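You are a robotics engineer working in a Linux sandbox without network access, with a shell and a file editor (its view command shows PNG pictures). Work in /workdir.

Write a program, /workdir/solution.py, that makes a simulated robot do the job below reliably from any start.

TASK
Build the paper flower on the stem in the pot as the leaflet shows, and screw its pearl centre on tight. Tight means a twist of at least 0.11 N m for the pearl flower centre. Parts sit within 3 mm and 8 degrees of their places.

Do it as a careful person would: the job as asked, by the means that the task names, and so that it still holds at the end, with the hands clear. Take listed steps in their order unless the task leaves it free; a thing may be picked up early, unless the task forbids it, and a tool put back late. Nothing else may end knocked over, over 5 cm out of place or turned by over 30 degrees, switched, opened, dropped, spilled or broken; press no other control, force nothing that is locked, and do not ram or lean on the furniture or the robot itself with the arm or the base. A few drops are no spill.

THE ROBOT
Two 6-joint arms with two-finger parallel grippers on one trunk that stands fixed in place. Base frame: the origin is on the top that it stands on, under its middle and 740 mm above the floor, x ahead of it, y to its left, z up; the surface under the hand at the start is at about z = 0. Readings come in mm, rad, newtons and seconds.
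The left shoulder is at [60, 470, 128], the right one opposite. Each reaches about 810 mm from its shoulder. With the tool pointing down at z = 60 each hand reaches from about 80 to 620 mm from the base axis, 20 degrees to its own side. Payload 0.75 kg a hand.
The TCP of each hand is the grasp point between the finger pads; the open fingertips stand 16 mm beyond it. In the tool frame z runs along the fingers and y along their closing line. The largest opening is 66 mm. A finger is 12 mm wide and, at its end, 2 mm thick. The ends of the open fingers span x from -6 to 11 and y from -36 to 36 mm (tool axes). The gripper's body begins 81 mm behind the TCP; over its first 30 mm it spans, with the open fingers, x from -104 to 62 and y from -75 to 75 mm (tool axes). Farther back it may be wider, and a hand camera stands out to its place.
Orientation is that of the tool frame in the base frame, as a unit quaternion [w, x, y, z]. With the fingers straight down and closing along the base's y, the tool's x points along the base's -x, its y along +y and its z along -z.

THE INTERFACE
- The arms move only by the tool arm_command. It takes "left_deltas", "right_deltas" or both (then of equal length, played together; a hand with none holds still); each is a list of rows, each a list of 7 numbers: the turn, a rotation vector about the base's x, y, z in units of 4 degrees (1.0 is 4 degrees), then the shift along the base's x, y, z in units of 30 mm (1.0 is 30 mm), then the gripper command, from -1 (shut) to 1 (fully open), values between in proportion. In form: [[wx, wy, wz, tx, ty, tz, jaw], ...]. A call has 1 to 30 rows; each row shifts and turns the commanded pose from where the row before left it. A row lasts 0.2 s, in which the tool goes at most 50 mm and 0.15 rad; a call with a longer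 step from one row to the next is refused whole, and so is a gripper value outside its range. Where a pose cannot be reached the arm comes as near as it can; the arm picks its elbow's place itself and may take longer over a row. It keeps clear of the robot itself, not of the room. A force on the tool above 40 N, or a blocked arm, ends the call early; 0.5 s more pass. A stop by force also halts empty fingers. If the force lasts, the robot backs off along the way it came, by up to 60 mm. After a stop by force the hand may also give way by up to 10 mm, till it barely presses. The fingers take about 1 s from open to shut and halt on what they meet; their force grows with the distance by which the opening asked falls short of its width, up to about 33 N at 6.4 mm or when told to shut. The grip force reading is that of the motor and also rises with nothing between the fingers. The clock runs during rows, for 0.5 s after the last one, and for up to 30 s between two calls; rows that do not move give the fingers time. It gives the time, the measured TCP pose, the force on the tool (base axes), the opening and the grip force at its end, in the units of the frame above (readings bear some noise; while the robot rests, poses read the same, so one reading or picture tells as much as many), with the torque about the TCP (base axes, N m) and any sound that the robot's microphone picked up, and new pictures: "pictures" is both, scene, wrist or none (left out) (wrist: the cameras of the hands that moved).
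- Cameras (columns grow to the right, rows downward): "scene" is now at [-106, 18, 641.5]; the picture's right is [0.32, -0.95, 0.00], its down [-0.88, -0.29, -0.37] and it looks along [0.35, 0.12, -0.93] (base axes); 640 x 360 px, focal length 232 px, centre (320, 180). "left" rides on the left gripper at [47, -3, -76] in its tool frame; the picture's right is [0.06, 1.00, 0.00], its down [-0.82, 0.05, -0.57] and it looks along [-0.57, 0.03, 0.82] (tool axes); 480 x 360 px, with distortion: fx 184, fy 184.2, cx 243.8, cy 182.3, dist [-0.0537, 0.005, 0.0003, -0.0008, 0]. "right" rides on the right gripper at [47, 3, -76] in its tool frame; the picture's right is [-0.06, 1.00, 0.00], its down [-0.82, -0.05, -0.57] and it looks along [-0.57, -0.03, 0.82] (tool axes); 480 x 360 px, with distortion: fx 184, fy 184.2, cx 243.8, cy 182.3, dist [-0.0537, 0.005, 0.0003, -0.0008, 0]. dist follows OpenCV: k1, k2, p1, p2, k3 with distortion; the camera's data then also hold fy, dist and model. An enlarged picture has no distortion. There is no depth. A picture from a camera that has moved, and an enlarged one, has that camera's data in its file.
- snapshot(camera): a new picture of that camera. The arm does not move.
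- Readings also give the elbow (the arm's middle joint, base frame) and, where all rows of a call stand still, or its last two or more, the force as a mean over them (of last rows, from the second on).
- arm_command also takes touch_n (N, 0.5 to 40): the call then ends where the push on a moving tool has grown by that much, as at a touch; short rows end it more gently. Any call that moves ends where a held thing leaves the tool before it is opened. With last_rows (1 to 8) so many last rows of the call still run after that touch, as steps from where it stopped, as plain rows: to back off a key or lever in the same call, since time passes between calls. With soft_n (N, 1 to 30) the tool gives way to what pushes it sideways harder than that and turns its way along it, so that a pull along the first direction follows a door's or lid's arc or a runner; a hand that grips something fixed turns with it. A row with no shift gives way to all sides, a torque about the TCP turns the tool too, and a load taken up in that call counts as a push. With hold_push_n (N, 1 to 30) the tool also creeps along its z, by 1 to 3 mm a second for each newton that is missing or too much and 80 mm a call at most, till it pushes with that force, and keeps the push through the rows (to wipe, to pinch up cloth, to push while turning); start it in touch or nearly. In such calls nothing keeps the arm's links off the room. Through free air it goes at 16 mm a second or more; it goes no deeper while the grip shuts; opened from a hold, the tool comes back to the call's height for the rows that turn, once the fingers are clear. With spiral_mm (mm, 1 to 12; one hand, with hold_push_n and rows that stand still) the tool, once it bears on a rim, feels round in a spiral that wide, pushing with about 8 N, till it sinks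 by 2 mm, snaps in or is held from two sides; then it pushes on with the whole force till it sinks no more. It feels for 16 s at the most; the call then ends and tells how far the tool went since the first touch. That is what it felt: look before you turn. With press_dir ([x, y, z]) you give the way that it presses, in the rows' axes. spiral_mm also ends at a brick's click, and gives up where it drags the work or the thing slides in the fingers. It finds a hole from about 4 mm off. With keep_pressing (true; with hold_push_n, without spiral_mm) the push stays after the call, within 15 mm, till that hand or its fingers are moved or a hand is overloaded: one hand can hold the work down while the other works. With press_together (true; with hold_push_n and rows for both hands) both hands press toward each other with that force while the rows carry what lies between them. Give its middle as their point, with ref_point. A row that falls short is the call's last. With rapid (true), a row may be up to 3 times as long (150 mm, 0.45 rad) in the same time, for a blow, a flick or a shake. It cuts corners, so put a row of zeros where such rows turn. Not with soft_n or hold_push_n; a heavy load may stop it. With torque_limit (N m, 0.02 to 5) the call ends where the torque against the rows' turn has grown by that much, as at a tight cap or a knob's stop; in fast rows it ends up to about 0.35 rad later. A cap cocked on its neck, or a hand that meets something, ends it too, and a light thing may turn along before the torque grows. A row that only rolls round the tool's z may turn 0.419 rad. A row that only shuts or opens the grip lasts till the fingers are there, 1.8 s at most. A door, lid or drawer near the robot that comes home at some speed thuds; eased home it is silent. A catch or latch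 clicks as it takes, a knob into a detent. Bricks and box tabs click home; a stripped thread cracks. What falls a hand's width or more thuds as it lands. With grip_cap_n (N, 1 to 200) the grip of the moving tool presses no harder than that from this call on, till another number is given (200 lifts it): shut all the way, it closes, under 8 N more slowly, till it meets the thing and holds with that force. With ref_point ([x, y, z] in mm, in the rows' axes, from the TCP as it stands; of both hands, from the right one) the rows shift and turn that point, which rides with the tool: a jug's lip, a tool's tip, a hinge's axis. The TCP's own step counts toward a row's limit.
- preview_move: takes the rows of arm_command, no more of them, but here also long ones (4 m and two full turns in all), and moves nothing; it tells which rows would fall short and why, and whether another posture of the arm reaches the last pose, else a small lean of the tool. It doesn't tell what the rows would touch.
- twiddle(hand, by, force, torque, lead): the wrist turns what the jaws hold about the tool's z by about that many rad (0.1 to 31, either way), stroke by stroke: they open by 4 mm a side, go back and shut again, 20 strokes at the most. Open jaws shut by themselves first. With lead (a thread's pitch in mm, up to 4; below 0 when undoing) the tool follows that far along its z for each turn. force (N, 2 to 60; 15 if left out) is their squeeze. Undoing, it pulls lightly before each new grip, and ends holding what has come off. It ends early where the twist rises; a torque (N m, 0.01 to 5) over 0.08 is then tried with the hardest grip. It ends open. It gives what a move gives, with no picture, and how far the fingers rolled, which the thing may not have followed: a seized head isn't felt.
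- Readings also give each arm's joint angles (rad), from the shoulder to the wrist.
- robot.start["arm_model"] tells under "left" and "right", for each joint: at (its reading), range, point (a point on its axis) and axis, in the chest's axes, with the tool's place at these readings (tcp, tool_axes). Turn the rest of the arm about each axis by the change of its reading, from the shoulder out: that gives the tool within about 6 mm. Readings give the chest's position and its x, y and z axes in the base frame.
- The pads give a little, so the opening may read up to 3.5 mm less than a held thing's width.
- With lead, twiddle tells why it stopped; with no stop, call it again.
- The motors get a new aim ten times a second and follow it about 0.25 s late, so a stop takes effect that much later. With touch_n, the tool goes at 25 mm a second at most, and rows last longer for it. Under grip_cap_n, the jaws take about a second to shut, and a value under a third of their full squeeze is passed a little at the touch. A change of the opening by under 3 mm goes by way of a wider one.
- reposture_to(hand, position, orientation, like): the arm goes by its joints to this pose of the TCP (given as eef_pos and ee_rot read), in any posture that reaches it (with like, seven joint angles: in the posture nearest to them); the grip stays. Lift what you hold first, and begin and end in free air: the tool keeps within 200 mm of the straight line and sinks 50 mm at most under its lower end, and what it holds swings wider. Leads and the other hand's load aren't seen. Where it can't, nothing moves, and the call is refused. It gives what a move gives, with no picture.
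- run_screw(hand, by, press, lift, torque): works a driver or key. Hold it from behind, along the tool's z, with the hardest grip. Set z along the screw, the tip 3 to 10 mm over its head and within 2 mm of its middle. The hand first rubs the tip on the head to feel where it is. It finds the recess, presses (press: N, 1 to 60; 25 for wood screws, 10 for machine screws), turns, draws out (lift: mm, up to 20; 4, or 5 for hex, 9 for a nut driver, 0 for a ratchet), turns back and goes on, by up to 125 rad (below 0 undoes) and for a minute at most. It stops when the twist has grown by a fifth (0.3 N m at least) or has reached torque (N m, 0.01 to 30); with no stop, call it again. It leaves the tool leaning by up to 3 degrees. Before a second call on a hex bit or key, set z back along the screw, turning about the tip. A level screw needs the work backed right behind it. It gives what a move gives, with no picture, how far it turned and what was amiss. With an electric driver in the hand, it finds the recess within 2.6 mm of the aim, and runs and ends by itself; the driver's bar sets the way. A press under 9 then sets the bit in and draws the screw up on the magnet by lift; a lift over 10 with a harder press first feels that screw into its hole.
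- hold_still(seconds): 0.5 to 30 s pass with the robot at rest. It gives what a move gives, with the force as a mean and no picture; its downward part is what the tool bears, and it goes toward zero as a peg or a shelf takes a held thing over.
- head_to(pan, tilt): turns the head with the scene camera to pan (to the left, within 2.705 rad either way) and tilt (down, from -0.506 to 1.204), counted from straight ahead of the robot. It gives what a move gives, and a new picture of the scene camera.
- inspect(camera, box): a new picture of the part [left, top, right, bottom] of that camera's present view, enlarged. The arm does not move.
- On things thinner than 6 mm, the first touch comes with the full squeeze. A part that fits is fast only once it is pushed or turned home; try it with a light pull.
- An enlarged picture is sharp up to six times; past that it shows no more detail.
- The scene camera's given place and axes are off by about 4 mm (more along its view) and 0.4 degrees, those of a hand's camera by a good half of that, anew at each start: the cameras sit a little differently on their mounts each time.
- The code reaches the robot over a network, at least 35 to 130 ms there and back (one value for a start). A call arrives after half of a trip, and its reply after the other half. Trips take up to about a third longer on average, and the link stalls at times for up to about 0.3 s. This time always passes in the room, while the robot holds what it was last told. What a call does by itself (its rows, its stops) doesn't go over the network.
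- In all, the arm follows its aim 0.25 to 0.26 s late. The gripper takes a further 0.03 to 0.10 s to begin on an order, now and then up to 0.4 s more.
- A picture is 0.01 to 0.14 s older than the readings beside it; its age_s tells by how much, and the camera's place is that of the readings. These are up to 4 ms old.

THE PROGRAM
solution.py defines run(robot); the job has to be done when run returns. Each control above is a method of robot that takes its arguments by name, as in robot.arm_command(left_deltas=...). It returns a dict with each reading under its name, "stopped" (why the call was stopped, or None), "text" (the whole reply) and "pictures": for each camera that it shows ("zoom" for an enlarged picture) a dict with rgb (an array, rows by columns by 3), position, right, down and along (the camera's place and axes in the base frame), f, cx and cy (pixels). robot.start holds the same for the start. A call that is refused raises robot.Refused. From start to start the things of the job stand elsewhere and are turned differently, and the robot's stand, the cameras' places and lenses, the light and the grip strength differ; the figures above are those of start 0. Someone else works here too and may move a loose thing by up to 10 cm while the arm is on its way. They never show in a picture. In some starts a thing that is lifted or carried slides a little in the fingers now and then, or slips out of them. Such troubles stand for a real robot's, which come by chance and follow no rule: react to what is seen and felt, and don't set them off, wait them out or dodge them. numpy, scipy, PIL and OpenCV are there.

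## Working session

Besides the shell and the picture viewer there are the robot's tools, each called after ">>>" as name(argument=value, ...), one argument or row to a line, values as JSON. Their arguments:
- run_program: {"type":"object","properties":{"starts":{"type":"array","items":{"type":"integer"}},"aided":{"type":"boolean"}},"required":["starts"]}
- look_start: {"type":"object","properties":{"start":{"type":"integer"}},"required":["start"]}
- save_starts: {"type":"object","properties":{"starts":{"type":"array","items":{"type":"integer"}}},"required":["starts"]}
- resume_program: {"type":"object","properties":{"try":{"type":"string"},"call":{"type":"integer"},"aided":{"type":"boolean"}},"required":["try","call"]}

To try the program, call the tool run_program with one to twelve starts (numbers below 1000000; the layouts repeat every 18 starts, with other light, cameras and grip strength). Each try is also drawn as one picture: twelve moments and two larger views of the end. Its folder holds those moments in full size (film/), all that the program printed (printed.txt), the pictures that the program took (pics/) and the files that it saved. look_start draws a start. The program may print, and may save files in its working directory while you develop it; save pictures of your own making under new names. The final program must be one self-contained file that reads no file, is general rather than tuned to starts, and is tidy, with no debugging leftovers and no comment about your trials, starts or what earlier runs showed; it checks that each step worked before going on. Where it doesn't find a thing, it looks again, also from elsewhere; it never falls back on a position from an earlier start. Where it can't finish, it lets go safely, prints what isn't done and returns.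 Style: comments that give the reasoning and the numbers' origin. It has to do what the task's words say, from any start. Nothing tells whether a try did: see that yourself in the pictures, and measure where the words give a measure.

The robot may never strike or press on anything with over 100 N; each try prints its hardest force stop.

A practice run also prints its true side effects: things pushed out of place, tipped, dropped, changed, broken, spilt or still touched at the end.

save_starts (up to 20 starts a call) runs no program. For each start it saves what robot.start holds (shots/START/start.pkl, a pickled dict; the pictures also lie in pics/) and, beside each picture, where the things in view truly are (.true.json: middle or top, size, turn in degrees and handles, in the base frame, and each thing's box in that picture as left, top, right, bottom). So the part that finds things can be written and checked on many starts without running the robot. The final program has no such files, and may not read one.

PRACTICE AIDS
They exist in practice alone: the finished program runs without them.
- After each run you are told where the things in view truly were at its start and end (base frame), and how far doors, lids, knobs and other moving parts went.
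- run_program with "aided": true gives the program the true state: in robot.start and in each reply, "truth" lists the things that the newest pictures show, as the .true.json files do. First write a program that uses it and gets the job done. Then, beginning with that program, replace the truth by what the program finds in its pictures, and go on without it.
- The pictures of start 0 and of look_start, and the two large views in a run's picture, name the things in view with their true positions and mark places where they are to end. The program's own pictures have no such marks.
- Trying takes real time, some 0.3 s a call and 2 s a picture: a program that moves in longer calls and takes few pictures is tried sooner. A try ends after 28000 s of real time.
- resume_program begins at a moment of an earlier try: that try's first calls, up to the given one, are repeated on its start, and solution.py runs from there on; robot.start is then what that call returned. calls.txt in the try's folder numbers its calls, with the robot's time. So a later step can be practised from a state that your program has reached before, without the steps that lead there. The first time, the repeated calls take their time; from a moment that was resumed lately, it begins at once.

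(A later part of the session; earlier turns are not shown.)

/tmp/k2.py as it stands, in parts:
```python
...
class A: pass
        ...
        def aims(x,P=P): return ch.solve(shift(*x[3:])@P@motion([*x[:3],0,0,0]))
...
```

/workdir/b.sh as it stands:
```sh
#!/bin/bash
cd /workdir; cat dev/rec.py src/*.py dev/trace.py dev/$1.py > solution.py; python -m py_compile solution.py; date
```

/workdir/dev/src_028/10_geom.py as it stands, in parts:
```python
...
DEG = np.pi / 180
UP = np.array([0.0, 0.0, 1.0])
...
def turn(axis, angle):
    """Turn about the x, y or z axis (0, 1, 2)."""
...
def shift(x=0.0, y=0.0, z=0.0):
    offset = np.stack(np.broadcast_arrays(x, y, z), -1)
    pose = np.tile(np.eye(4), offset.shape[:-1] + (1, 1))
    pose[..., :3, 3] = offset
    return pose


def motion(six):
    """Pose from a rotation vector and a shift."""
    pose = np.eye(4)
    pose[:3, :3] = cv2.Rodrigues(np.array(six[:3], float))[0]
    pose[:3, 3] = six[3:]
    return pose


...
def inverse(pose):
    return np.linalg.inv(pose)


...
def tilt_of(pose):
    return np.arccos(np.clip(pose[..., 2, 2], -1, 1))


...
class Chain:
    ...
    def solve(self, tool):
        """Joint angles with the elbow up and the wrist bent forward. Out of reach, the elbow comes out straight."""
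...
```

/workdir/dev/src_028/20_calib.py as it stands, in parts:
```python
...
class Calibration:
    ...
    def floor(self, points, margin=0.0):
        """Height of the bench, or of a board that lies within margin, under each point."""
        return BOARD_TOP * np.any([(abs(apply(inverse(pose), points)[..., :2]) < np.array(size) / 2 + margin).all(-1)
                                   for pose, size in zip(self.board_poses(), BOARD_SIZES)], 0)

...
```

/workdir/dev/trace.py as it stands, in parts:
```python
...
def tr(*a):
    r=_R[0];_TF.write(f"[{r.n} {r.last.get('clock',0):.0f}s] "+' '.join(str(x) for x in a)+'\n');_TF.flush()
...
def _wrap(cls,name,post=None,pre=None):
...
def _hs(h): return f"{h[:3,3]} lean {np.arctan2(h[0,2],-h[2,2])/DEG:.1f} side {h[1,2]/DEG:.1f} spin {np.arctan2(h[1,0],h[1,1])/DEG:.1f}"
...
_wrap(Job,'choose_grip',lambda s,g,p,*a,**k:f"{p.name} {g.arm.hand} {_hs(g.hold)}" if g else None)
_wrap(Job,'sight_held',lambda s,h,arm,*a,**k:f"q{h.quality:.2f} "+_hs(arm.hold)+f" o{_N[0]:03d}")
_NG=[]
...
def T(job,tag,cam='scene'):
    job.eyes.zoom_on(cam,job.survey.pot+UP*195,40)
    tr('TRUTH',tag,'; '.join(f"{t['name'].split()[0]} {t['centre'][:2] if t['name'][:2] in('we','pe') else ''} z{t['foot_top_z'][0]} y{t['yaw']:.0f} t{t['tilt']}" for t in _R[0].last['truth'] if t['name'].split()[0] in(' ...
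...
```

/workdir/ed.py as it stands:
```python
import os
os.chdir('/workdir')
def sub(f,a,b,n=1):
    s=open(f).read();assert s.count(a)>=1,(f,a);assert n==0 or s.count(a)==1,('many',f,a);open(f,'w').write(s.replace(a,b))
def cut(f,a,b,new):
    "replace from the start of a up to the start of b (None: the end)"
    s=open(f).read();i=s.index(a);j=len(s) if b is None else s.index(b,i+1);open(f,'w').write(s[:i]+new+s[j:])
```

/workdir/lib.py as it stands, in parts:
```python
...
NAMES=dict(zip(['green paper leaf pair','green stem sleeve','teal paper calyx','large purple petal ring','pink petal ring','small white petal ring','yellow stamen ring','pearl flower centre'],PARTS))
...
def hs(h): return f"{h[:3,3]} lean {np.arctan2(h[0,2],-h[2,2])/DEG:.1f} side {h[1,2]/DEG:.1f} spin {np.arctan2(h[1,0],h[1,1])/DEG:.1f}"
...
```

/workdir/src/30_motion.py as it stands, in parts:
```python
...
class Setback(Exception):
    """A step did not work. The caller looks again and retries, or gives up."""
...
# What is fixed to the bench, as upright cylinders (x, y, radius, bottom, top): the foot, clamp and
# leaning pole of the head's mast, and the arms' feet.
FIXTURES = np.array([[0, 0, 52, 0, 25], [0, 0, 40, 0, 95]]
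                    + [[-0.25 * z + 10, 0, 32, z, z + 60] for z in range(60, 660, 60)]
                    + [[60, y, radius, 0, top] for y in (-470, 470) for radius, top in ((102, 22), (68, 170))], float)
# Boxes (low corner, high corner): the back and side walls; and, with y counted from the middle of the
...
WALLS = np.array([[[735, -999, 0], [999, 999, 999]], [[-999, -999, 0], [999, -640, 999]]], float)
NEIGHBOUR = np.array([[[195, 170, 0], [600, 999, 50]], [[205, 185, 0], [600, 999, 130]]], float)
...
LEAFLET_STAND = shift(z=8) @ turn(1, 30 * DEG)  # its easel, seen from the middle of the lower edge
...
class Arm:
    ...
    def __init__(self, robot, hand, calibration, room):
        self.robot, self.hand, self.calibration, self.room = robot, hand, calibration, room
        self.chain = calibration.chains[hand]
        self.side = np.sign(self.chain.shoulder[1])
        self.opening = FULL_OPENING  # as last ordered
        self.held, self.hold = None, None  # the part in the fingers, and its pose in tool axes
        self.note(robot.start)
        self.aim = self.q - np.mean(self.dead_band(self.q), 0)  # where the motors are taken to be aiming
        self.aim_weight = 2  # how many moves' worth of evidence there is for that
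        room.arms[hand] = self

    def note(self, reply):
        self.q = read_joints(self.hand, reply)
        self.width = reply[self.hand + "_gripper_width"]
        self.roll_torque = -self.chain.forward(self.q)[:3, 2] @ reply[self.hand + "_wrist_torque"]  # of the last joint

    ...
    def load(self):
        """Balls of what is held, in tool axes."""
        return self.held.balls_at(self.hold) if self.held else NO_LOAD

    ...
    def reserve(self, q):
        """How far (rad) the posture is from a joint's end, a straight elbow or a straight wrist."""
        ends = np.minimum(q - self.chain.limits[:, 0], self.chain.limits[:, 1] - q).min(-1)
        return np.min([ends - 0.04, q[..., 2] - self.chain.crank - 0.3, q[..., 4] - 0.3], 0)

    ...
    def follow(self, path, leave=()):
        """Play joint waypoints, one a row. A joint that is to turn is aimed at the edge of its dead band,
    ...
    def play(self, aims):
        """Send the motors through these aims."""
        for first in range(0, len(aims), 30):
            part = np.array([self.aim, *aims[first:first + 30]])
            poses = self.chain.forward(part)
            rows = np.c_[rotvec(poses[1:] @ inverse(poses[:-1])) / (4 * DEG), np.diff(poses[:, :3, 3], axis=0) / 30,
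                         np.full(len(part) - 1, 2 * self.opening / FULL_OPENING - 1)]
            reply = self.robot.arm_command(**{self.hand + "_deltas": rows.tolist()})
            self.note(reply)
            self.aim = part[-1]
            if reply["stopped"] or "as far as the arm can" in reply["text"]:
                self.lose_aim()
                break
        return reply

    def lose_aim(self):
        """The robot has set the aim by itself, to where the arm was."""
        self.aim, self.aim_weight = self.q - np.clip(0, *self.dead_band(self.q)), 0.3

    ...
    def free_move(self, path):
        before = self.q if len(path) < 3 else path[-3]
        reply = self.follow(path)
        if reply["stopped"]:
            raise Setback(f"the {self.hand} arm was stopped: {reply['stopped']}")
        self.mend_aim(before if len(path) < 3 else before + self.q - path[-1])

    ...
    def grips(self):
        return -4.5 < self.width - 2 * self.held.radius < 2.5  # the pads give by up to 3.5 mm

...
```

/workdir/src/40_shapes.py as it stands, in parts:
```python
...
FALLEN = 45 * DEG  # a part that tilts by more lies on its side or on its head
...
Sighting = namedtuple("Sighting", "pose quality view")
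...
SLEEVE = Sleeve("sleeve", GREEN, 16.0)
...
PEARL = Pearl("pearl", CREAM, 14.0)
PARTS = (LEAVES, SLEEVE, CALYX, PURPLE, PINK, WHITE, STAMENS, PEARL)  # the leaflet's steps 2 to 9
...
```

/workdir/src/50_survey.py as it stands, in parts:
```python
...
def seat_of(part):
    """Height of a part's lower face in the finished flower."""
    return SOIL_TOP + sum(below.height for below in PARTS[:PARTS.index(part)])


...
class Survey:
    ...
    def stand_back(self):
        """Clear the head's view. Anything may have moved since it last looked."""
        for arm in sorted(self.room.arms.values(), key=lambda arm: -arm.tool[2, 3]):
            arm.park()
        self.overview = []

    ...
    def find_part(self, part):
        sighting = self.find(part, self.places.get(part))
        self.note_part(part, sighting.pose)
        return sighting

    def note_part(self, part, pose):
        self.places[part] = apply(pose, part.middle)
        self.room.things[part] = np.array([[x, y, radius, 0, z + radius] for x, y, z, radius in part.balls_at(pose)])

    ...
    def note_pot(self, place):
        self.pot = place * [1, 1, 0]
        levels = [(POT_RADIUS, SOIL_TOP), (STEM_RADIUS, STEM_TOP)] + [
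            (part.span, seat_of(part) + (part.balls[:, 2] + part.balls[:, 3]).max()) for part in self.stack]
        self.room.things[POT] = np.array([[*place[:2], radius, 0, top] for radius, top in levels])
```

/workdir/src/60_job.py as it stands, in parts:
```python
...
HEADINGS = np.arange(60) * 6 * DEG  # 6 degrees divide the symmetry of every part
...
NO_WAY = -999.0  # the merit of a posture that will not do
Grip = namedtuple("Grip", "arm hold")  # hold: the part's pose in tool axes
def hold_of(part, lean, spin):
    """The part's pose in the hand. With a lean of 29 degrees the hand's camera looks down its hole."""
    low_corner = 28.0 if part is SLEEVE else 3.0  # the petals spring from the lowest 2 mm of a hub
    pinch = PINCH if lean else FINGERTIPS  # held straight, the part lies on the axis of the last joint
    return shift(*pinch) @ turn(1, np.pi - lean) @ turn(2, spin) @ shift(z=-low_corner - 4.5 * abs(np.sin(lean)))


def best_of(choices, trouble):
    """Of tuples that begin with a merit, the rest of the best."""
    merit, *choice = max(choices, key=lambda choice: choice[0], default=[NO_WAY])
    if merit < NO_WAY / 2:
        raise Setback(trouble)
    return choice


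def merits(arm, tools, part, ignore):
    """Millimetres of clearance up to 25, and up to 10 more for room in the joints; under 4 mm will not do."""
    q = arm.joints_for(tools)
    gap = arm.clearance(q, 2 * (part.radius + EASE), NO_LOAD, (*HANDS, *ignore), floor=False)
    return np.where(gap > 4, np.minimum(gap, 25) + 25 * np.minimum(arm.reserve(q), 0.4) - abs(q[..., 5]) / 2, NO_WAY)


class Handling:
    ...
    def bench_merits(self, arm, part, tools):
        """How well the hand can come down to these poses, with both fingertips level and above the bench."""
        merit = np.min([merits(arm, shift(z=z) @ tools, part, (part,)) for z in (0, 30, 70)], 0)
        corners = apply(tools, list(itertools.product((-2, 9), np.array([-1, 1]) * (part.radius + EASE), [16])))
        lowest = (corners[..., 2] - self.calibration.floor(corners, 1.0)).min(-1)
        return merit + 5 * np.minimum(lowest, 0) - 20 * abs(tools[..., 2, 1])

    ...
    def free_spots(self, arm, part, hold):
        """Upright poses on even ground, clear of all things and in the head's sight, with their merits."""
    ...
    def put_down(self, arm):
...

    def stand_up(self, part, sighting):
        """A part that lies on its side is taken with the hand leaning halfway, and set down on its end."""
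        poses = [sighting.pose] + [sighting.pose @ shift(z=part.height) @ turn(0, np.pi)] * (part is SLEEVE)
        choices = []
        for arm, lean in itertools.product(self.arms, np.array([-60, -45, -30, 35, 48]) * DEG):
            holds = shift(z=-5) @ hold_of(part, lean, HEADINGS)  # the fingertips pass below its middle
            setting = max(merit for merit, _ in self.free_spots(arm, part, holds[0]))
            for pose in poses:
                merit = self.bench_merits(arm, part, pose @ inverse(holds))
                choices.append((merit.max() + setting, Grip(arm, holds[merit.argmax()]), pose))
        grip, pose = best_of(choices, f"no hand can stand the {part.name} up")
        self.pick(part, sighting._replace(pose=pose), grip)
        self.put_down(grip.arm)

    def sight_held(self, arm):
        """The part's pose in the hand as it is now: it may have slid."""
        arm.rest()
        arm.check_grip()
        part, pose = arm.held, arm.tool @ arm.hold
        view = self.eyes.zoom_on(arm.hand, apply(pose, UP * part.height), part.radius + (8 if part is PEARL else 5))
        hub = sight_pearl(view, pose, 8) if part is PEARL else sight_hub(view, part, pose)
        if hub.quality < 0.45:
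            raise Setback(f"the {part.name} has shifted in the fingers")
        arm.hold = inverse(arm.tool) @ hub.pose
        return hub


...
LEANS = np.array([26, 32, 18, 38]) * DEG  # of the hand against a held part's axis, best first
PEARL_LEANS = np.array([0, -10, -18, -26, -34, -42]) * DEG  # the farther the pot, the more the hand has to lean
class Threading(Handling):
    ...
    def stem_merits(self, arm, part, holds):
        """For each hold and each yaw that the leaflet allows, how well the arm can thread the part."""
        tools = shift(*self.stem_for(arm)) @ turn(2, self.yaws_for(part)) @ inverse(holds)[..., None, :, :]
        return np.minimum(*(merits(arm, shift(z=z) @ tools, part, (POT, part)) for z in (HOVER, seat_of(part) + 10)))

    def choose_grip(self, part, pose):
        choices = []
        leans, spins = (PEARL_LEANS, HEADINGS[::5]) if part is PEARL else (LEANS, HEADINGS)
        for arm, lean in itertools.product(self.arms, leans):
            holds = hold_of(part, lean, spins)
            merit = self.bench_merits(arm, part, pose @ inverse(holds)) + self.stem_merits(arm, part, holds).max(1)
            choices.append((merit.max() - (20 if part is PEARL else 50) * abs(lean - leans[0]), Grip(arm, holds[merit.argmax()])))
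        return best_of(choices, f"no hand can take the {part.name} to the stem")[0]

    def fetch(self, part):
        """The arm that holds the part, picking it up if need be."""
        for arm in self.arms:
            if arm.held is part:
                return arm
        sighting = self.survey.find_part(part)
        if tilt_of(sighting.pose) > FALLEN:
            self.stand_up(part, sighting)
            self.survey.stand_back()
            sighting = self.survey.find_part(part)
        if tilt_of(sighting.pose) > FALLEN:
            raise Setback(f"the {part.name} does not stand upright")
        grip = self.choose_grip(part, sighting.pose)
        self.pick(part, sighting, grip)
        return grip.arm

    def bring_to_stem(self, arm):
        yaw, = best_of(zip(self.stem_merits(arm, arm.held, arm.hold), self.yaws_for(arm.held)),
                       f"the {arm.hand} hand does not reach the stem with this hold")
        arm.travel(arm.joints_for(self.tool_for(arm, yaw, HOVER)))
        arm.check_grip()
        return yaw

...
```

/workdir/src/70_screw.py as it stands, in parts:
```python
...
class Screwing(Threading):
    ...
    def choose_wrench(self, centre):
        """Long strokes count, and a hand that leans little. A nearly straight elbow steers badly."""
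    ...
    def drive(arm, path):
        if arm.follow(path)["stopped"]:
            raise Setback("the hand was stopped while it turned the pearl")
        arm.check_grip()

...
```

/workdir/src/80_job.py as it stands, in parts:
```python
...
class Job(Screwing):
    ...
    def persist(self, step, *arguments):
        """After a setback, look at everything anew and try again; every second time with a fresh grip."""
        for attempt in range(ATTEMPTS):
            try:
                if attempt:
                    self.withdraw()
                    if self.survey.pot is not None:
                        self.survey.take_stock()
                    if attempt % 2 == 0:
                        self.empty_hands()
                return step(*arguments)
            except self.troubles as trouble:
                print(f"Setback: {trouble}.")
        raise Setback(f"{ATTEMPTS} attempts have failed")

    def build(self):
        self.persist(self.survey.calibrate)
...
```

```bash
cd /workdir && cat > e1.py <<'EOF'
from ed import *
f='src/30_motion.py'
sub(f,'''# leaning pole of the head's mast, and the arms' feet.''','''# leaning pole of the head's mast, and the arms' feet with the berth that the robot itself gives them.''')
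sub(f,'''[[60, y, radius, 0, top] for y in (-470, 470) for radius, top in ((102, 22), (68, 170))]''','''[[60, y, 104, 0, 210] for y in (-470, 470)]''')
sub(f,'''        self.note(robot.start)
''','''        self.mishaps = []  # postures in which something has gone wrong
        self.note(robot.start)
''')
sub(f,'''        """Send the motors through these aims."""''','''        """Send the motors through these aims. Tells why they were stopped on the way, if they were."""''')
sub(f,'''                self.lose_aim()
                break
        return reply
''','''                self.lose_aim()
                return reply["stopped"] or "it cannot go that far"
        return None
''')
sub(f,'''        reply = self.follow(path)
        if reply["stopped"]:
            raise Setback(f"the {self.hand} arm was stopped: {reply['stopped']}")
''','''        stop = self.follow(path)
        if stop:
            raise Setback(f"the {self.hand} arm was stopped: {stop}")
''')
f='src/70_screw.py'
sub(f,'''arm.follow(path)["stopped"]''','''arm.follow(path)''')
f='src/60_job.py'
sub(f,'''    """Millimetres of clearance up to 25, and up to 10 more for room in the joints; under 4 mm will not do."""''',
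'''    """Millimetres of clearance up to 25, and up to 10 more for room in the joints; under 4 mm will not do.
    Each mishap in a like posture takes 10 off, so that the next attempt is made another way."""''')
sub(f,'''    return np.where(gap > 4, np.minimum(gap, 25) + 25 * np.minimum(arm.reserve(q), 0.4) - abs(q[..., 5]) / 2, NO_WAY)
''','''    merit = np.minimum(gap, 25) + 25 * np.minimum(arm.reserve(q), 0.4) - abs(q[..., 5]) / 2
    mishaps = sum(abs(q - posture).max(-1) < 0.5 for posture in arm.mishaps)
    return np.where(gap > 4, merit - 10 * mishaps, NO_WAY)
''')
sub(f,'''def best_of(''','''def holds_of(part, lean):
    """All holds with that lean. The pearl is taken by two of its flats."""
    return hold_of(part, lean, HEADINGS[::5] if part is PEARL else HEADINGS)


def best_of(''')
cut(f,'    def stand_up(','    def sight_held(','''    def set_aside(self, part, sighting):
        """Stand a part upright in a free spot. One that lies on its side is taken with the hand leaning halfway
        and with the fingertips below its middle; the sleeve may then stand on either end."""
        fallen = tilt_of(sighting.pose) > FALLEN
        poses = [sighting.pose]
        if fallen and part is SLEEVE:
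            poses.append(sighting.pose @ shift(z=part.height) @ turn(0, np.pi))
        choices = []
        for arm, lean in itertools.product(self.arms, (-60, -45, -30, 35, 48) if fallen else (-30, -15, 0, 15, 30, 42)):
            holds = shift(z=-5 * fallen) @ holds_of(part, lean * DEG)
            setting = max((merit for merit, _ in self.free_spots(arm, part, holds[0])), default=NO_WAY)
            for pose in poses:
                merit = self.bench_merits(arm, part, pose @ inverse(holds))
                choices.append((merit.max() + setting, Grip(arm, holds[merit.argmax()]), pose))
        grip, pose = best_of(choices, f"no hand can take the {part.name} as it lies")
        self.pick(part, sighting._replace(pose=pose), grip)
        self.put_down(grip.arm)
        self.survey.stand_back()

''')
cut(f,'    def choose_grip(','    def bring_to_stem(','''    def choose_grip(self, part, pose):
        """The best grip with which a part can be both picked up and threaded; None if there is none."""
        choices = []
        leans, cost = (PEARL_LEANS, 20) if part is PEARL else (LEANS, 50)
        for arm, lean in itertools.product(self.arms, leans):
            holds = holds_of(part, lean)
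            merit = self.bench_merits(arm, part, pose @ inverse(holds)) + self.stem_merits(arm, part, holds).max(1)
            choices.append((merit.max() - cost * abs(lean - leans[0]), Grip(arm, holds[merit.argmax()])))
        merit, grip = max(choices, key=lambda choice: choice[0])
        return grip if merit > 0 and tilt_of(pose) < FALLEN else None

    def fetch(self, part):
        """The arm that holds the part, picking it up if need be."""
        for arm in self.arms:
            if arm.held is part:
                return arm
        for _ in range(2):
            sighting = self.survey.find_part(part)
            grip = self.choose_grip(part, sighting.pose)
            if grip:
                self.pick(part, sighting, grip)
                return grip.arm
            self.set_aside(part, sighting)
        raise Setback(f"no hand can take the {part.name} to the stem")

''')
f='src/80_job.py'
sub(f,'''                print(f"Setback: {trouble}.")
''','''                print(f"Setback: {trouble}.")
                for arm in self.arms:
                    arm.mishaps.append(arm.q)
''')
EOF
./py e1.py; rm e1.py; cat > dev/grips.py <<'EOF'
from lib import *
def mk(n):
    st=pickle.load(open(f'shots/{n}/start.pkl','rb'))
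    class R: start=st;Refused=KeyError
    job=Job(R);T={}
    for c in('scene','left','right'):
        for t in json.load(open(f'shots/{n}/pics/000_{c}.true.json'))['things']: T[t['name']]=t
    c=job.calibration
    c.boards=[shift(*T[b]['centre'][:2],6)@turn(2,(T[b]['yaw']+90)*DEG) if b in T else shift(343,y,6) for b,y in(('petal board',260),('leaf board',-250))]
    job.room.boxes=np.r_[WALLS,NEIGHBOUR+c.boards[0][:3,3]*[0,1,0]]
    l=T.get('flower leaflet',dict(centre=[621,0],yaw=-90));job.room.leaflet=shift(*l['centre'][:2])@turn(2,(l['yaw']+90)*DEG)@shift(-98)@LEAFLET_STAND
    job.survey.note_pot(np.array(T['weighted flower pot']['centre']))
    for a in job.arms: a.q=a.chain.solve(shift(250,480*a.side,300)@turn(1,165*DEG))
    return job,T
if __name__=='__main__':
  for n in range(18):
    try: job,T=mk(n)
    except KeyError as e: print(n,'no',e);continue
    poses={}
    for name,p in NAMES.items():
        if name in T:
            t=T[name];poses[p]=shift(*t['centre'][:2],job.calibration.floor(np.array(t['centre']),10))
            if n==13 and p is PEARL: poses[p]=shift(201,-362,5.5)@motion([.24,-.27,0,0,0,0])
            job.survey.note_part(p,poses[p])
    print(n,end=' ')
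    for p in PARTS:
        if p in poses:
            g=job.choose_grip(p,poses[p])
            if g: print(f"{p.name[:4]} {g.arm.hand[0]}{np.arctan2(g.hold[0,2],-g.hold[2,2])/DEG:.0f} {job.bench_merits(g.arm,p,poses[p]@inverse(g.hold)):.0f}/{job.stem_merits(g.arm,p,g.hold).max():.0f}",end=' | ')
            else:
                def pick(part,s,grip): print(p.name,'ASIDE',hs(grip.hold),job.bench_merits(grip.arm,p,poses[p]@inverse(grip.hold)),end=' | ');raise KeyError
                job.pick=pick
                try: job.set_aside(p,Sighting(poses[p],1,None))
                except KeyError: pass
                except Setback as e: print(e,end=' | ')
            del job.room.things[p]
        else: print(p.name[:4],'?',end=' | ')
        job.survey.stack.append(p);job.survey.note_pot(job.survey.pot)
    w=job.choose_wrench(job.survey.pot+UP*(seat_of(PEARL)+7));print('W',w.grip.arm.hand[0],hs(w.grip.hold).split('lean')[1][:6],round(2*w.swing/DEG),flush=True)
EOF
./py dev/grips.py
```

```text
0 leaf r26 24/34 | slee r26 29/34 | caly r26 24/34 | purp l26 31/34 | pink l26 30/34 | whit r26 30/34 | stam l26 31/34 | pear r-18 25/35 | W l  -18.0 150
1 leaf r26 30/34 | slee l26 34/34 | caly r26 30/34 | purp l26 30/34 | pink l26 30/34 | whit r26 24/34 | stam r26 24/34 | pear r-10 26/35 | W r  0.0 s 336
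2 leaf r26 30/31 | slee l26 34/30 | caly r26 24/31 | purp l26 30/33 | pink l26 30/33 | whit r26 30/31 | stam l26 30/33 | pear l-26 23/35 | W l  -34.0 120
3 leaf r26 30/34 | slee l26 34/34 | caly r26 30/34 | purp l26 31/34 | pink l26 30/34 | whit r26 31/34 | stam l26 24/34 | pear r-10 26/35 | W l  0.0 s 336
4 leaf r26 30/34 | slee r26 33/34 | caly r26 24/34 | purp l26 30/34 | pink l26 30/34 | whit r26 31/34 | stam l26 30/34 | pear r-18 15/35 | W r  0.0 s 336
5 leaf r26 31/34 | slee r26 35/34 | caly r26 24/34 | purp l26 31/34 | pink l26 30/34 | whit l26 24/34 | stam l26 24/34 | pear r-10 32/35 | W r  -10.0 174
6 leaf r26 30/32 | slee l26 34/32 | caly r26 30/32 | purp l26 30/34 | pink l26 30/34 | whit l26 24/34 | stam l26 24/34 | pear r-26 29/35 | W l  -34.0 126
7 leaf r26 24/34 | slee l26 34/34 | caly r26 30/34 | purp l26 31/34 | pink l26 24/34 | whit l26 23/34 | stam r26 24/34 | pear r-10 25/34 | W l  0.0 s 336
8 leaf r26 31/34 | slee r26 34/33 | caly r26 24/34 | purp l26 30/34 | pink l26 24/34 | whit r26 24/34 | stam l26 31/34 | pear r-18 25/31 | W r  -34.0 132
9 leaf r26 30/32 | slee l26 35/31 | caly r26 30/32 | purp l26 30/33 | pink l26 24/33 | whit r26 24/32 | stam l26 30/33 | pear r-26 29/34 | W l  -34.0 120
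10 leaf r26 30/34 | slee r26 34/34 | caly r26 24/34 | purp l26 30/30 | pink l26 31/30 | whit r26 30/34 | stam r26 18/34 | pear r-26 19/35 | W r  0.0 s 336
11 leaf r26 30/34 | slee l26 35/34 | caly r26 24/34 | purp l26 30/34 | pink l26 30/34 | whit r26 24/34 | stam l26 31/34 | pearl ASIDE [ 3.58  0.   20.02] lean -15.0 side 0.0 spin -150.0 15.393706171202641 | W r  0.0 s 330
12 leaf r26 30/34 | slee l26 35/34 | caly r26 30/34 | purp l26 31/34 | pink l26 25/34 | whit r26 25/34 | stam l26 25/34 | pear r-42 7/35 | W l  0.0 s 330
13 leaf r26 30/34 | slee l26 34/34 | caly r26 24/34 | purp l26 30/34 | pink l26 31/34 | whit r26 31/34 | stam l26 24/34 | pearl ASIDE [-0.12  0.   20.55] lean 30.0 side 0.0 spin -30.0 29.414276856373192 | W l  0.0 s 336
14 leaf r26 31/34 | slee l26 35/30 | caly r26 24/34 | purp l26 30/33 | pink l26 30/33 | whit r26 24/34 | stam l26 30/33 | pear r0 32/35 | W r  0.0 s 336
15 leaf r26 30/34 | slee l38 21/24 | caly r26 31/34 | purp l38 27/29 | pink r26 29/34 | whit r26 30/34 | stam r32 22/34 | pear r-10 26/35 | W r  0.0 s 336
16 leaf r26 24/34 | slee l26 17/34 | caly r26 30/34 | purp l26 30/34 | pink l26 25/34 | whit l18 25/34 | stam l26 24/34 | pear r-18 31/35 | W l  -18.0 162
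17 leaf r26 24/34 | slee l26 34/32 | caly r26 24/34 | purp l26 30/34 | pink l26 31/34 | whit r26 31/34 | stam l26 23/34 | pear r0 26/35 | W r  0.0 s 336
```

```bash
cd /workdir && cat > /tmp/a.py <<'EOF'
import sys; sys.path[:0]=['/workdir','/workdir/dev']
from grips import *
for n in (4,10,11,12,17):
    job,T=mk(n);t=T['pearl flower centre'];print(n,t['centre'],t['tilt'],job.survey.pot,np.hypot(t['centre'][0]-60,t['centre'][1]+470))
    job.survey.stack+=PARTS[:7];job.survey.note_pot(job.survey.pot)
    pose=shift(*t['centre'][:2],job.calibration.floor(np.array(t['centre']),10));arm=job.arms[1]
    for lean in (-42,-26,-10,0,15,30,42):
        print('  ',lean,job.bench_merits(arm,PEARL,pose@inverse(holds_of(PEARL,lean*DEG))).round())
EOF
./py /tmp/a.py
```

```text
4 [137.0, -19.0, 12.0] 0 [266. -13.   0.] 457.5259555478793
   -42 [-999. -999. -999. -999. -999. -999. -999. -999. -999. -999.    8. -999.]
   -26 [-999.   16. -999. -999. -999. -999. -999. -999. -999. -999.   11.   15.]
   -10 [-999. -999. -999. -999. -999. -999. -999. -999. -999. -999. -999. -999.]
   0 [-999. -999. -999. -999. -999. -999. -999. -999. -999. -999. -999. -999.]
   15 [-999. -999. -999. -999. -999.   25. -999. -999. -999. -999. -999. -999.]
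   30 [-999. -999. -999. -999.    7. -999. -999. -999. -999. -999. -999. -999.]
   42 [-999. -999. -999. -999.    7. -999. -999. -999. -999. -999. -999. -999.]
10 [408.0, -107.0, 12.0] 0 [284. -74.   0.] 502.86479296128897
   -42 [-999. -999. -999. -999. -999. -999. -999.   15.   18.   16. -999. -999.]
   -26 [-999. -999. -999. -999. -999. -999. -999. -999.   19. -999. -999. -999.]
   -10 [-999. -999. -999. -999. -999. -999. -999. -999. -999. -999. -999. -999.]
   0 [-999. -999. -999. -999. -999. -999. -999. -999. -999. -999. -999. -999.]
   15 [  25.   25.   19. -999. -999. -999. -999. -999. -999. -999. -999.   18.]
   30 [-999. -999.   23. -999. -999. -999. -999. -999. -999. -999. -999. -999.]
   42 [-999. -999.   16.   16. -999. -999. -999. -999. -999. -999. -999. -999.]
11 [91.0, -4.0, 12.0] 0 [249.  -2.   0.] 467.0299776245632
   -42 [-999. -999. -999. -999. -999. -999. -999. -999. -999. -999. -999. -999.]
   -26 [-999. -999. -999. -999. -999. -999. -999. -999. -999. -999. -999. -999.]
   -10 [-999. -999. -999. -999. -999. -999. -999. -999. -999. -999. -999. -999.]
   0 [-999. -999. -999. -999. -999. -999. -999. -999. -999. -999. -999. -999.]
   15 [-999. -999. -999. -999. -999. -999. -999. -999. -999. -999. -999. -999.]
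   30 [-999. -999. -999. -999. -999. -999. -999. -999. -999. -999. -999. -999.]
   42 [-999. -999. -999. -999. -999. -999. -999. -999. -999. -999. -999. -999.]
12 [125.0, -364.0, 12.0] 0 [266.   9.   0.] 124.34226956268733
   -42 [-999. -999. -999.    7. -999.    7. -999. -999. -999. -999. -999. -999.]
   -26 [-999. -999. -999. -999. -999. -999. -999. -999. -999. -999. -999. -999.]
   -10 [-999. -999. -999. -999. -999. -999. -999. -999. -999. -999. -999. -999.]
   0 [-999. -999. -999. -999. -999. -999. -999. -999. -999. -999. -999. -999.]
   15 [-999. -999. -999. -999. -999. -999. -999. -999. -999. -999. -999. -999.]
   30 [-999. -999. -999. -999. -999. -999. -999. -999. -999.   17.   24.   18.]
   42 [-999. -999. -999. -999. -999. -999. -999. -999. -999.   17.   17.   17.]
17 [52.0, -279.0, 12.0] 0 [201. -75.   0.] 191.1674658512792
   -42 [  17.   13.    9. -999. -999.   14.   17. -999. -999. -999. -999. -999.]
   -26 [  23.   22.   15. -999.   16.   23.   19. -999. -999. -999. -999. -999.]
   -10 [  16.   25. -999. -999.   11.   25.   14.   15.   18.   15.   20.   14.]
   0 [  15.   25. -999. -999. -999.   25.   14.   25.   26.   26.   26.   23.]
   15 [  16. -999. -999. -999. -999. -999.   19.   26.   26.   26.   26.   26.]
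   30 [  22. -999. -999. -999. -999. -999.   23.   23.   24.   24. -999.   23.]
   42 [  17. -999. -999. -999. -999. -999.   17.   17.   17.   17. -999.   17.]
```

```bash
cd /workdir && cat > e1.py <<'EOF'
from ed import *
f='src/60_job.py'
sub(f,'''    def choose_grip(self, part, pose):
        """The best grip with which a part can be both picked up and threaded; None if there is none."""''','''    def choose_grip(self, part, pose, least):
        """The best grip for both picking a part up and threading it; None if it lacks the least merit."""''')
sub(f,'merit > 0 and tilt_of','merit > least and tilt_of')
sub(f,'''        for _ in range(2):
            sighting = self.survey.find_part(part)
            grip = self.choose_grip(part, sighting.pose)
''','''        for least_merit in (30, 0):
            sighting = self.survey.find_part(part)
            grip = self.choose_grip(part, sighting.pose, least_merit)
''')
sub(f,'''picking it up if need be."""''','''picking it up if need be. If it lies awkwardly, it is first set aside."""''')
sub(f,'(-30, -15, 0, 15, 30, 42)','range(-42, 43, 12)')
sub('dev/grips.py','job.choose_grip(p,poses[p])','job.choose_grip(p,poses[p],30)')
sub('dev/trace.py','_wrap(Job,\'sight_held\'','_wrap(Job,\'pick\',None,lambda s,p,si,g:tr("choose_grip pick",p.name,g.arm.hand,_hs(g.hold)) if _sys._getframe(2).f_code.co_name=="set_aside" else 0)\n_wrap(Job,\'sight_held\'')
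EOF
./py e1.py; rm e1.py; ./py dev/grips.py | grep -v "pear [lr]"; ./b.sh full
```

```text
11 leaf r26 30/34 | slee l26 35/34 | caly r26 24/34 | purp l26 30/34 | pink l26 30/34 | whit r26 24/34 | stam l26 31/34 | no hand can take the pearl as it lies | W r  0.0 s 330
12 leaf r26 30/34 | slee l26 35/34 | caly r26 30/34 | purp l26 31/34 | pink l26 25/34 | whit r26 25/34 | stam l26 25/34 | pearl ASIDE [-0.12  0.   20.55] lean 30.0 side 0.0 spin -60.0 23.672297776009064 | W l  0.0 s 330
13 leaf r26 30/34 | slee l26 34/34 | caly r26 24/34 | purp l26 30/34 | pink l26 31/34 | whit r26 31/34 | stam l26 24/34 | pearl ASIDE [-0.12  0.   20.55] lean 30.0 side 0.0 spin -30.0 29.414276856373192 | W l  0.0 s 336
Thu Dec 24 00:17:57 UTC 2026
```

>>> run_program(
  starts=[29,30,31,33],
  aided=true,
)

```text
start 29: the program ran to its end; ended at 944 s after 818 calls; force stops 0; side effects: none; picture: runs/035_start29/film.png
truly, at the start (base frame, mm): weighted flower pot middle [249.0, -2.0, 99.0], turned 177.0 degrees; green paper leaf pair middle [166.0, -134.0, 17.0], turned -17.0 degrees; green stem sleeve middle [334.0, 295.0, 29.0], turned -116.0 degrees; teal paper calyx middle [34.0, -316.0, 6.0], turned -76.0 degrees; large purple petal ring middle [456.0, 331.0, 21.0], turned 126.0 degrees; pink petal ring middle [195.0, 338.0, 18.0], turned -98.0 degrees; small white petal ring middle [432.0, -1.0, 7.0], turned -55.0 degrees; yellow stamen ring middle [308.0, 371.0, 12.0], turned -165.0 degrees; pearl flower centre middle [91.0, -4.0, 12.0], turned 126.0 degrees; petal board middle [314.0, 274.0, 3.0], turned -91.0 degrees; leaf board middle [291.0, -271.0, 3.0], turned -104.0 degrees; flower leaflet middle [613.0, -18.0, 133.0], turned -90.0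 degrees; orange t-shirt middle [297.0, 537.0, 40.0], its own corners (two of the hem, then the upper outer ends) [[378.0, 556.0, 11.0], [298.0, 570.0, 6.0], [224.0, 604.0, 6.0], [329.0, 459.0, 11.0]], the middle of its top edge [217.0, 499.0, 16.0], 19% lying open; t-shirt tray middle [383.0, 543.0, 23.0], turned -90.0 degrees; blue t-shirt middle [467.0, 549.0, 34.0], its own corners (two of the hem, then the upper outer ends) [[514.0, 572.0, 6.0], [501.0, 512.0, 5.0], [480.0, 470.0, 5.0], [436.0, 579.0, 5.0]], the middle of its top edge [480.0, 493.0, 33.0], 19% lying open
truly, at the end (base frame, mm): weighted flower pot middle [248.0, -1.0, 99.0], turned 173.0 degrees; green paper leaf pair middle [247.0, -1.0, 82.0], turned -52.0 degrees; large purple petal ring middle [247.0, -2.0, 154.0], turned 157.0 degrees; pink petal ring middle [247.0, -1.0, 162.0], turned 8.0 degrees; small white petal ring middle [246.0, -4.0, 170.0], turned -121.0 degrees; yellow stamen ring middle [248.0, -1.0, 181.0], turned -52.0 degrees; pearl flower centre middle [248.0, -1.0, 199.0], turned 172.0 degrees; orange t-shirt middle [297.0, 537.0, 40.0], its own corners (two of the hem, then the upper outer ends) [[378.0, 556.0, 11.0], [298.0, 570.0, 6.0], [224.0, 604.0, 6.0], [329.0, 459.0, 11.0]], the middle of its top edge [217.0, 499.0, 16.0], 19% lying open; t-shirt tray middle [383.0, 543.0, 23.0], turned -90.0 degrees; blue t-shirt middle [467.0, 549.0, 34.0], its own corners (two of the hem, then the upper outer ends) [[514.0, 572.0, 6.0], [501.0, 512.0, 5.0], [480.0, 470.0, 5.0], [436.0, 579.0, 5.0]], the middle of its top edge [480.0, 493.0, 33.0], 19% lying open; leaf board middle [291.0, -271.0, 3.0], turned -104.0 degrees; petal board middle [314.0, 274.0, 3.0], turned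 -91.0 degrees
Setback: no hand can take the pearl as it lies.
Setback: no hand can take the pearl as it lies.
Setback: no hand can take the pearl as it lies.
Setback: no hand can take the pearl as it lies.
Setback: no hand can take the pearl as it lies.
Done: all eight parts are on the stem, and the pearl is tight.

start 30: the program ran to its end; ended at 954 s after 673 calls; force stops 0; side effects: none; picture: runs/035_start30/film.png
truly, at the start (base frame, mm): weighted flower pot middle [266.0, 9.0, 99.0], turned -91.0 degrees; green paper leaf pair middle [416.0, -126.0, 18.0], turned 27.0 degrees; green stem sleeve middle [274.0, 352.0, 29.0], turned -162.0 degrees; teal paper calyx middle [391.0, -366.0, 12.0], turned 32.0 degrees; large purple petal ring middle [366.0, 170.0, 21.0], turned -92.0 degrees; pink petal ring middle [111.0, 240.0, 12.0], turned 166.0 degrees; small white petal ring middle [105.0, -133.0, 7.0], turned 119.0 degrees; yellow stamen ring middle [90.0, 130.0, 6.0], turned -158.0 degrees; pearl flower centre middle [125.0, -364.0, 12.0], turned 15.0 degrees; petal board middle [352.0, 260.0, 3.0], turned -92.0 degrees; leaf board middle [350.0, -244.0, 3.0], turned -87.0 degrees; flower leaflet middle [625.0, -2.0, 133.0], turned -91.0 degrees
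truly, at the end (base frame, mm): weighted flower pot middle [265.0, 9.0, 99.0], turned -93.0 degrees; green paper leaf pair middle [265.0, 9.0, 82.0], turned 8.0 degrees; green stem sleeve middle [264.0, 9.0, 104.0], turned -24.0 degrees; large purple petal ring middle [265.0, 9.0, 154.0], turned -83.0 degrees; pink petal ring middle [265.0, 10.0, 162.0], turned 67.0 degrees; small white petal ring middle [263.0, 8.0, 170.0], turned -137.0 degrees; yellow stamen ring middle [265.0, 10.0, 181.0], turned 108.0 degrees; pearl flower centre middle [265.0, 9.0, 199.0], turned -143.0 degrees; orange t-shirt middle [297.0, 537.0, 40.0], its own corners (two of the hem, then the upper outer ends) [[378.0, 556.0, 11.0], [298.0, 570.0, 6.0], [224.0, 604.0, 6.0], [329.0, 459.0, 11.0]], the middle of its top edge [217.0, 499.0, 16.0], 19% lying open; t-shirt tray middle [383.0, 543.0, 23.0], turned -90.0 degrees; blue t-shirt middle [467.0, 549.0, 34.0], its own corners (two of the hem, then the upper outer ends) [[514.0, 572.0, 6.0], [501.0, 512.0, 5.0], [480.0, 470.0, 5.0], [436.0, 579.0, 5.0]], the middle of its top edge [480.0, 493.0, 33.0], 19% lying open; petal board middle [352.0, 260.0, 3.0], turned -92.0 degrees; leaf board middle [350.0, -244.0, 3.0], turned -87.0 degrees
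Done: all eight parts are on the stem, and the pearl is tight.

start 31: the program ran to its end; ended at 1041 s after 825 calls; force stops 0; side effects: none; picture: runs/035_start31/film.png
truly, at the start (base frame, mm): weighted flower pot middle [240.0, 1.0, 99.0], turned 150.0 degrees; green paper leaf pair middle [420.0, -270.0, 18.0], turned 81.0 degrees; green stem sleeve middle [163.0, 143.0, 10.0], turned -90.0 degrees; teal paper calyx middle [99.0, -205.0, 6.0], turned 174.0 degrees; large purple petal ring middle [367.0, 354.0, 21.0], turned -85.0 degrees; pink petal ring middle [208.0, 284.0, 18.0], turned -111.0 degrees; small white petal ring middle [315.0, -253.0, 13.0], turned -68.0 degrees; yellow stamen ring middle [407.0, 13.0, 6.0], turned 91.0 degrees; pearl flower centre middle [196.0, -366.0, 17.0], turned 93.0 degrees; leaf board middle [343.0, -235.0, 3.0], turned -90.0 degrees; petal board middle [343.0, 265.0, 3.0], turned -90.0 degrees; flower leaflet middle [621.0, 3.0, 133.0], turned -93.0 degrees
truly, at the end (base frame, mm): weighted flower pot middle [238.0, 2.0, 99.0], turned 147.0 degrees; green paper leaf pair middle [239.0, 2.0, 82.0], turned -93.0 degrees; teal paper calyx middle [240.0, -2.0, 133.0], turned -66.0 degrees; large purple petal ring middle [238.0, 2.0, 154.0], turned 63.0 degrees; pink petal ring middle [238.0, 3.0, 162.0], turned 26.0 degrees; small white petal ring middle [238.0, 5.0, 170.0], turned 88.0 degrees; yellow stamen ring middle [239.0, 3.0, 181.0], turned 48.0 degrees; pearl flower centre middle [238.0, 2.0, 199.0], turned -22.0 degrees; orange t-shirt middle [297.0, 537.0, 40.0], its own corners (two of the hem, then the upper outer ends) [[378.0, 556.0, 11.0], [298.0, 570.0, 6.0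], [224.0, 604.0, 6.0], [329.0, 459.0, 11.0]], the middle of its top edge [217.0, 499.0, 16.0], 19% lying open; t-shirt tray middle [383.0, 543.0, 23.0], turned -90.0 degrees; blue t-shirt middle [467.0, 549.0, 34.0], its own corners (two of the hem, then the upper outer ends) [[514.0, 572.0, 6.0], [501.0, 512.0, 5.0], [480.0, 470.0, 5.0], [436.0, 579.0, 5.0]], the middle of its top edge [480.0, 493.0, 33.0], 19% lying open; petal board middle [343.0, 265.0, 3.0], turned -90.0 degrees; leaf board middle [343.0, -235.0, 3.0], turned -90.0 degrees
Setback: the pink ring is not where it was.
Done: all eight parts are on the stem, and the pearl is tight.

start 33: the program ran to its end; ended at 408 s after 291 calls; force stops 0; side effects: none; picture: runs/035_start33/film.png
truly, at the start (base frame, mm): weighted flower pot middle [372.0, -96.0, 99.0], turned 143.0 degrees; green paper leaf pair middle [439.0, -377.0, 18.0], turned -91.0 degrees; green stem sleeve middle [492.0, -35.0, 23.0], turned -134.0 degrees; teal paper calyx middle [237.0, -422.0, 12.0], turned -144.0 degrees; large purple petal ring middle [447.0, 206.0, 21.0], turned 28.0 degrees; pink petal ring middle [200.0, 84.0, 18.0], turned -117.0 degrees; small white petal ring middle [193.0, -260.0, 12.0], turned -112.0 degrees; yellow stamen ring middle [203.0, 209.0, 12.0], turned -70.0 degrees; pearl flower centre middle [131.0, -63.0, 12.0], turned -42.0 degrees; leaf board middle [343.0, -335.0, 3.0], turned -90.0 degrees; petal board middle [336.0, 161.0, 3.0], turned -93.0 degrees; flower leaflet middle [625.0, -178.0, 133.0], turned -88.0 degrees; orange t-shirt middle [297.0, 437.0, 40.0], its own corners (two of the hem, then the upper outer ends) [[378.0, 456.0, 11.0], [298.0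, 470.0, 6.0], [224.0, 504.0, 6.0], [329.0, 359.0, 11.0]], the middle of its top edge [217.0, 399.0, 16.0], 19% lying open
truly, at the end (base frame, mm): weighted flower pot middle [372.0, -96.0, 99.0], turned 143.0 degrees; green paper leaf pair middle [372.0, -96.0, 82.0], turned 84.0 degrees; green stem sleeve middle [211.0, -114.0, 23.0], turned -105.0 degrees; teal paper calyx middle [237.0, -422.0, 12.0], turned -144.0 degrees; large purple petal ring middle [447.0, 206.0, 21.0], turned 28.0 degrees; pink petal ring middle [200.0, 84.0, 18.0], turned -117.0 degrees; small white petal ring middle [193.0, -260.0, 12.0], turned -112.0 degrees; yellow stamen ring middle [203.0, 208.0, 12.0], turned -70.0 degrees; pearl flower centre middle [131.0, -63.0, 12.0], turned -42.0 degrees; orange t-shirt middle [297.0, 437.0, 40.0], its own corners (two of the hem, then the upper outer ends) [[378.0, 456.0, 11.0], [298.0, 470.0, 6.0], [224.0, 504.0, 6.0], [329.0, 359.0, 11.0]], the middle of its top edge [217.0, 399.0, 16.0], 19% lying open; t-shirt tray middle [383.0, 443.0, 23.0], turned -90.0 degrees; leaf board middle [343.0, -335.0, 3.0], turned -90.0 degrees; blue t-shirt middle [467.0, 449.0, 34.0], its own corners (two of the hem, then the upper outer ends) [[514.0, 472.0, 6.0], [501.0, 412.0, 5.0], [480.0, 370.0, 5.0], [436.0, 479.0, 5.0]], the middle of its top edge [480.0, 393.0, 33.0], 19% lying open; petal board middle [336.0, 161.0, 3.0], turned -93.0 degrees
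Setback: the sleeve has shifted in the fingers.
Setback: the sleeve has shifted in the fingers.
Setback: the right arm cannot reach that far.
Setback: the right arm cannot reach that far.
Setback: the left arm cannot reach that far.
Setback: the left hand does not reach the stem with this hold.
Setback: the stem does not show through the sleeve.
Giving up: 7 attempts have failed.
Not done: the sleeve is not on the stem.
Not done: the calyx is not on the stem.
Not done: the purple ring is not on the stem.
Not done: the pink ring is not on the stem.
Not done: the white ring is not on the stem.
Not done: the stamen ring is not on the stem.
Not done: the pearl is not on the stem.
Not done: the pearl is not screwed tight.
```

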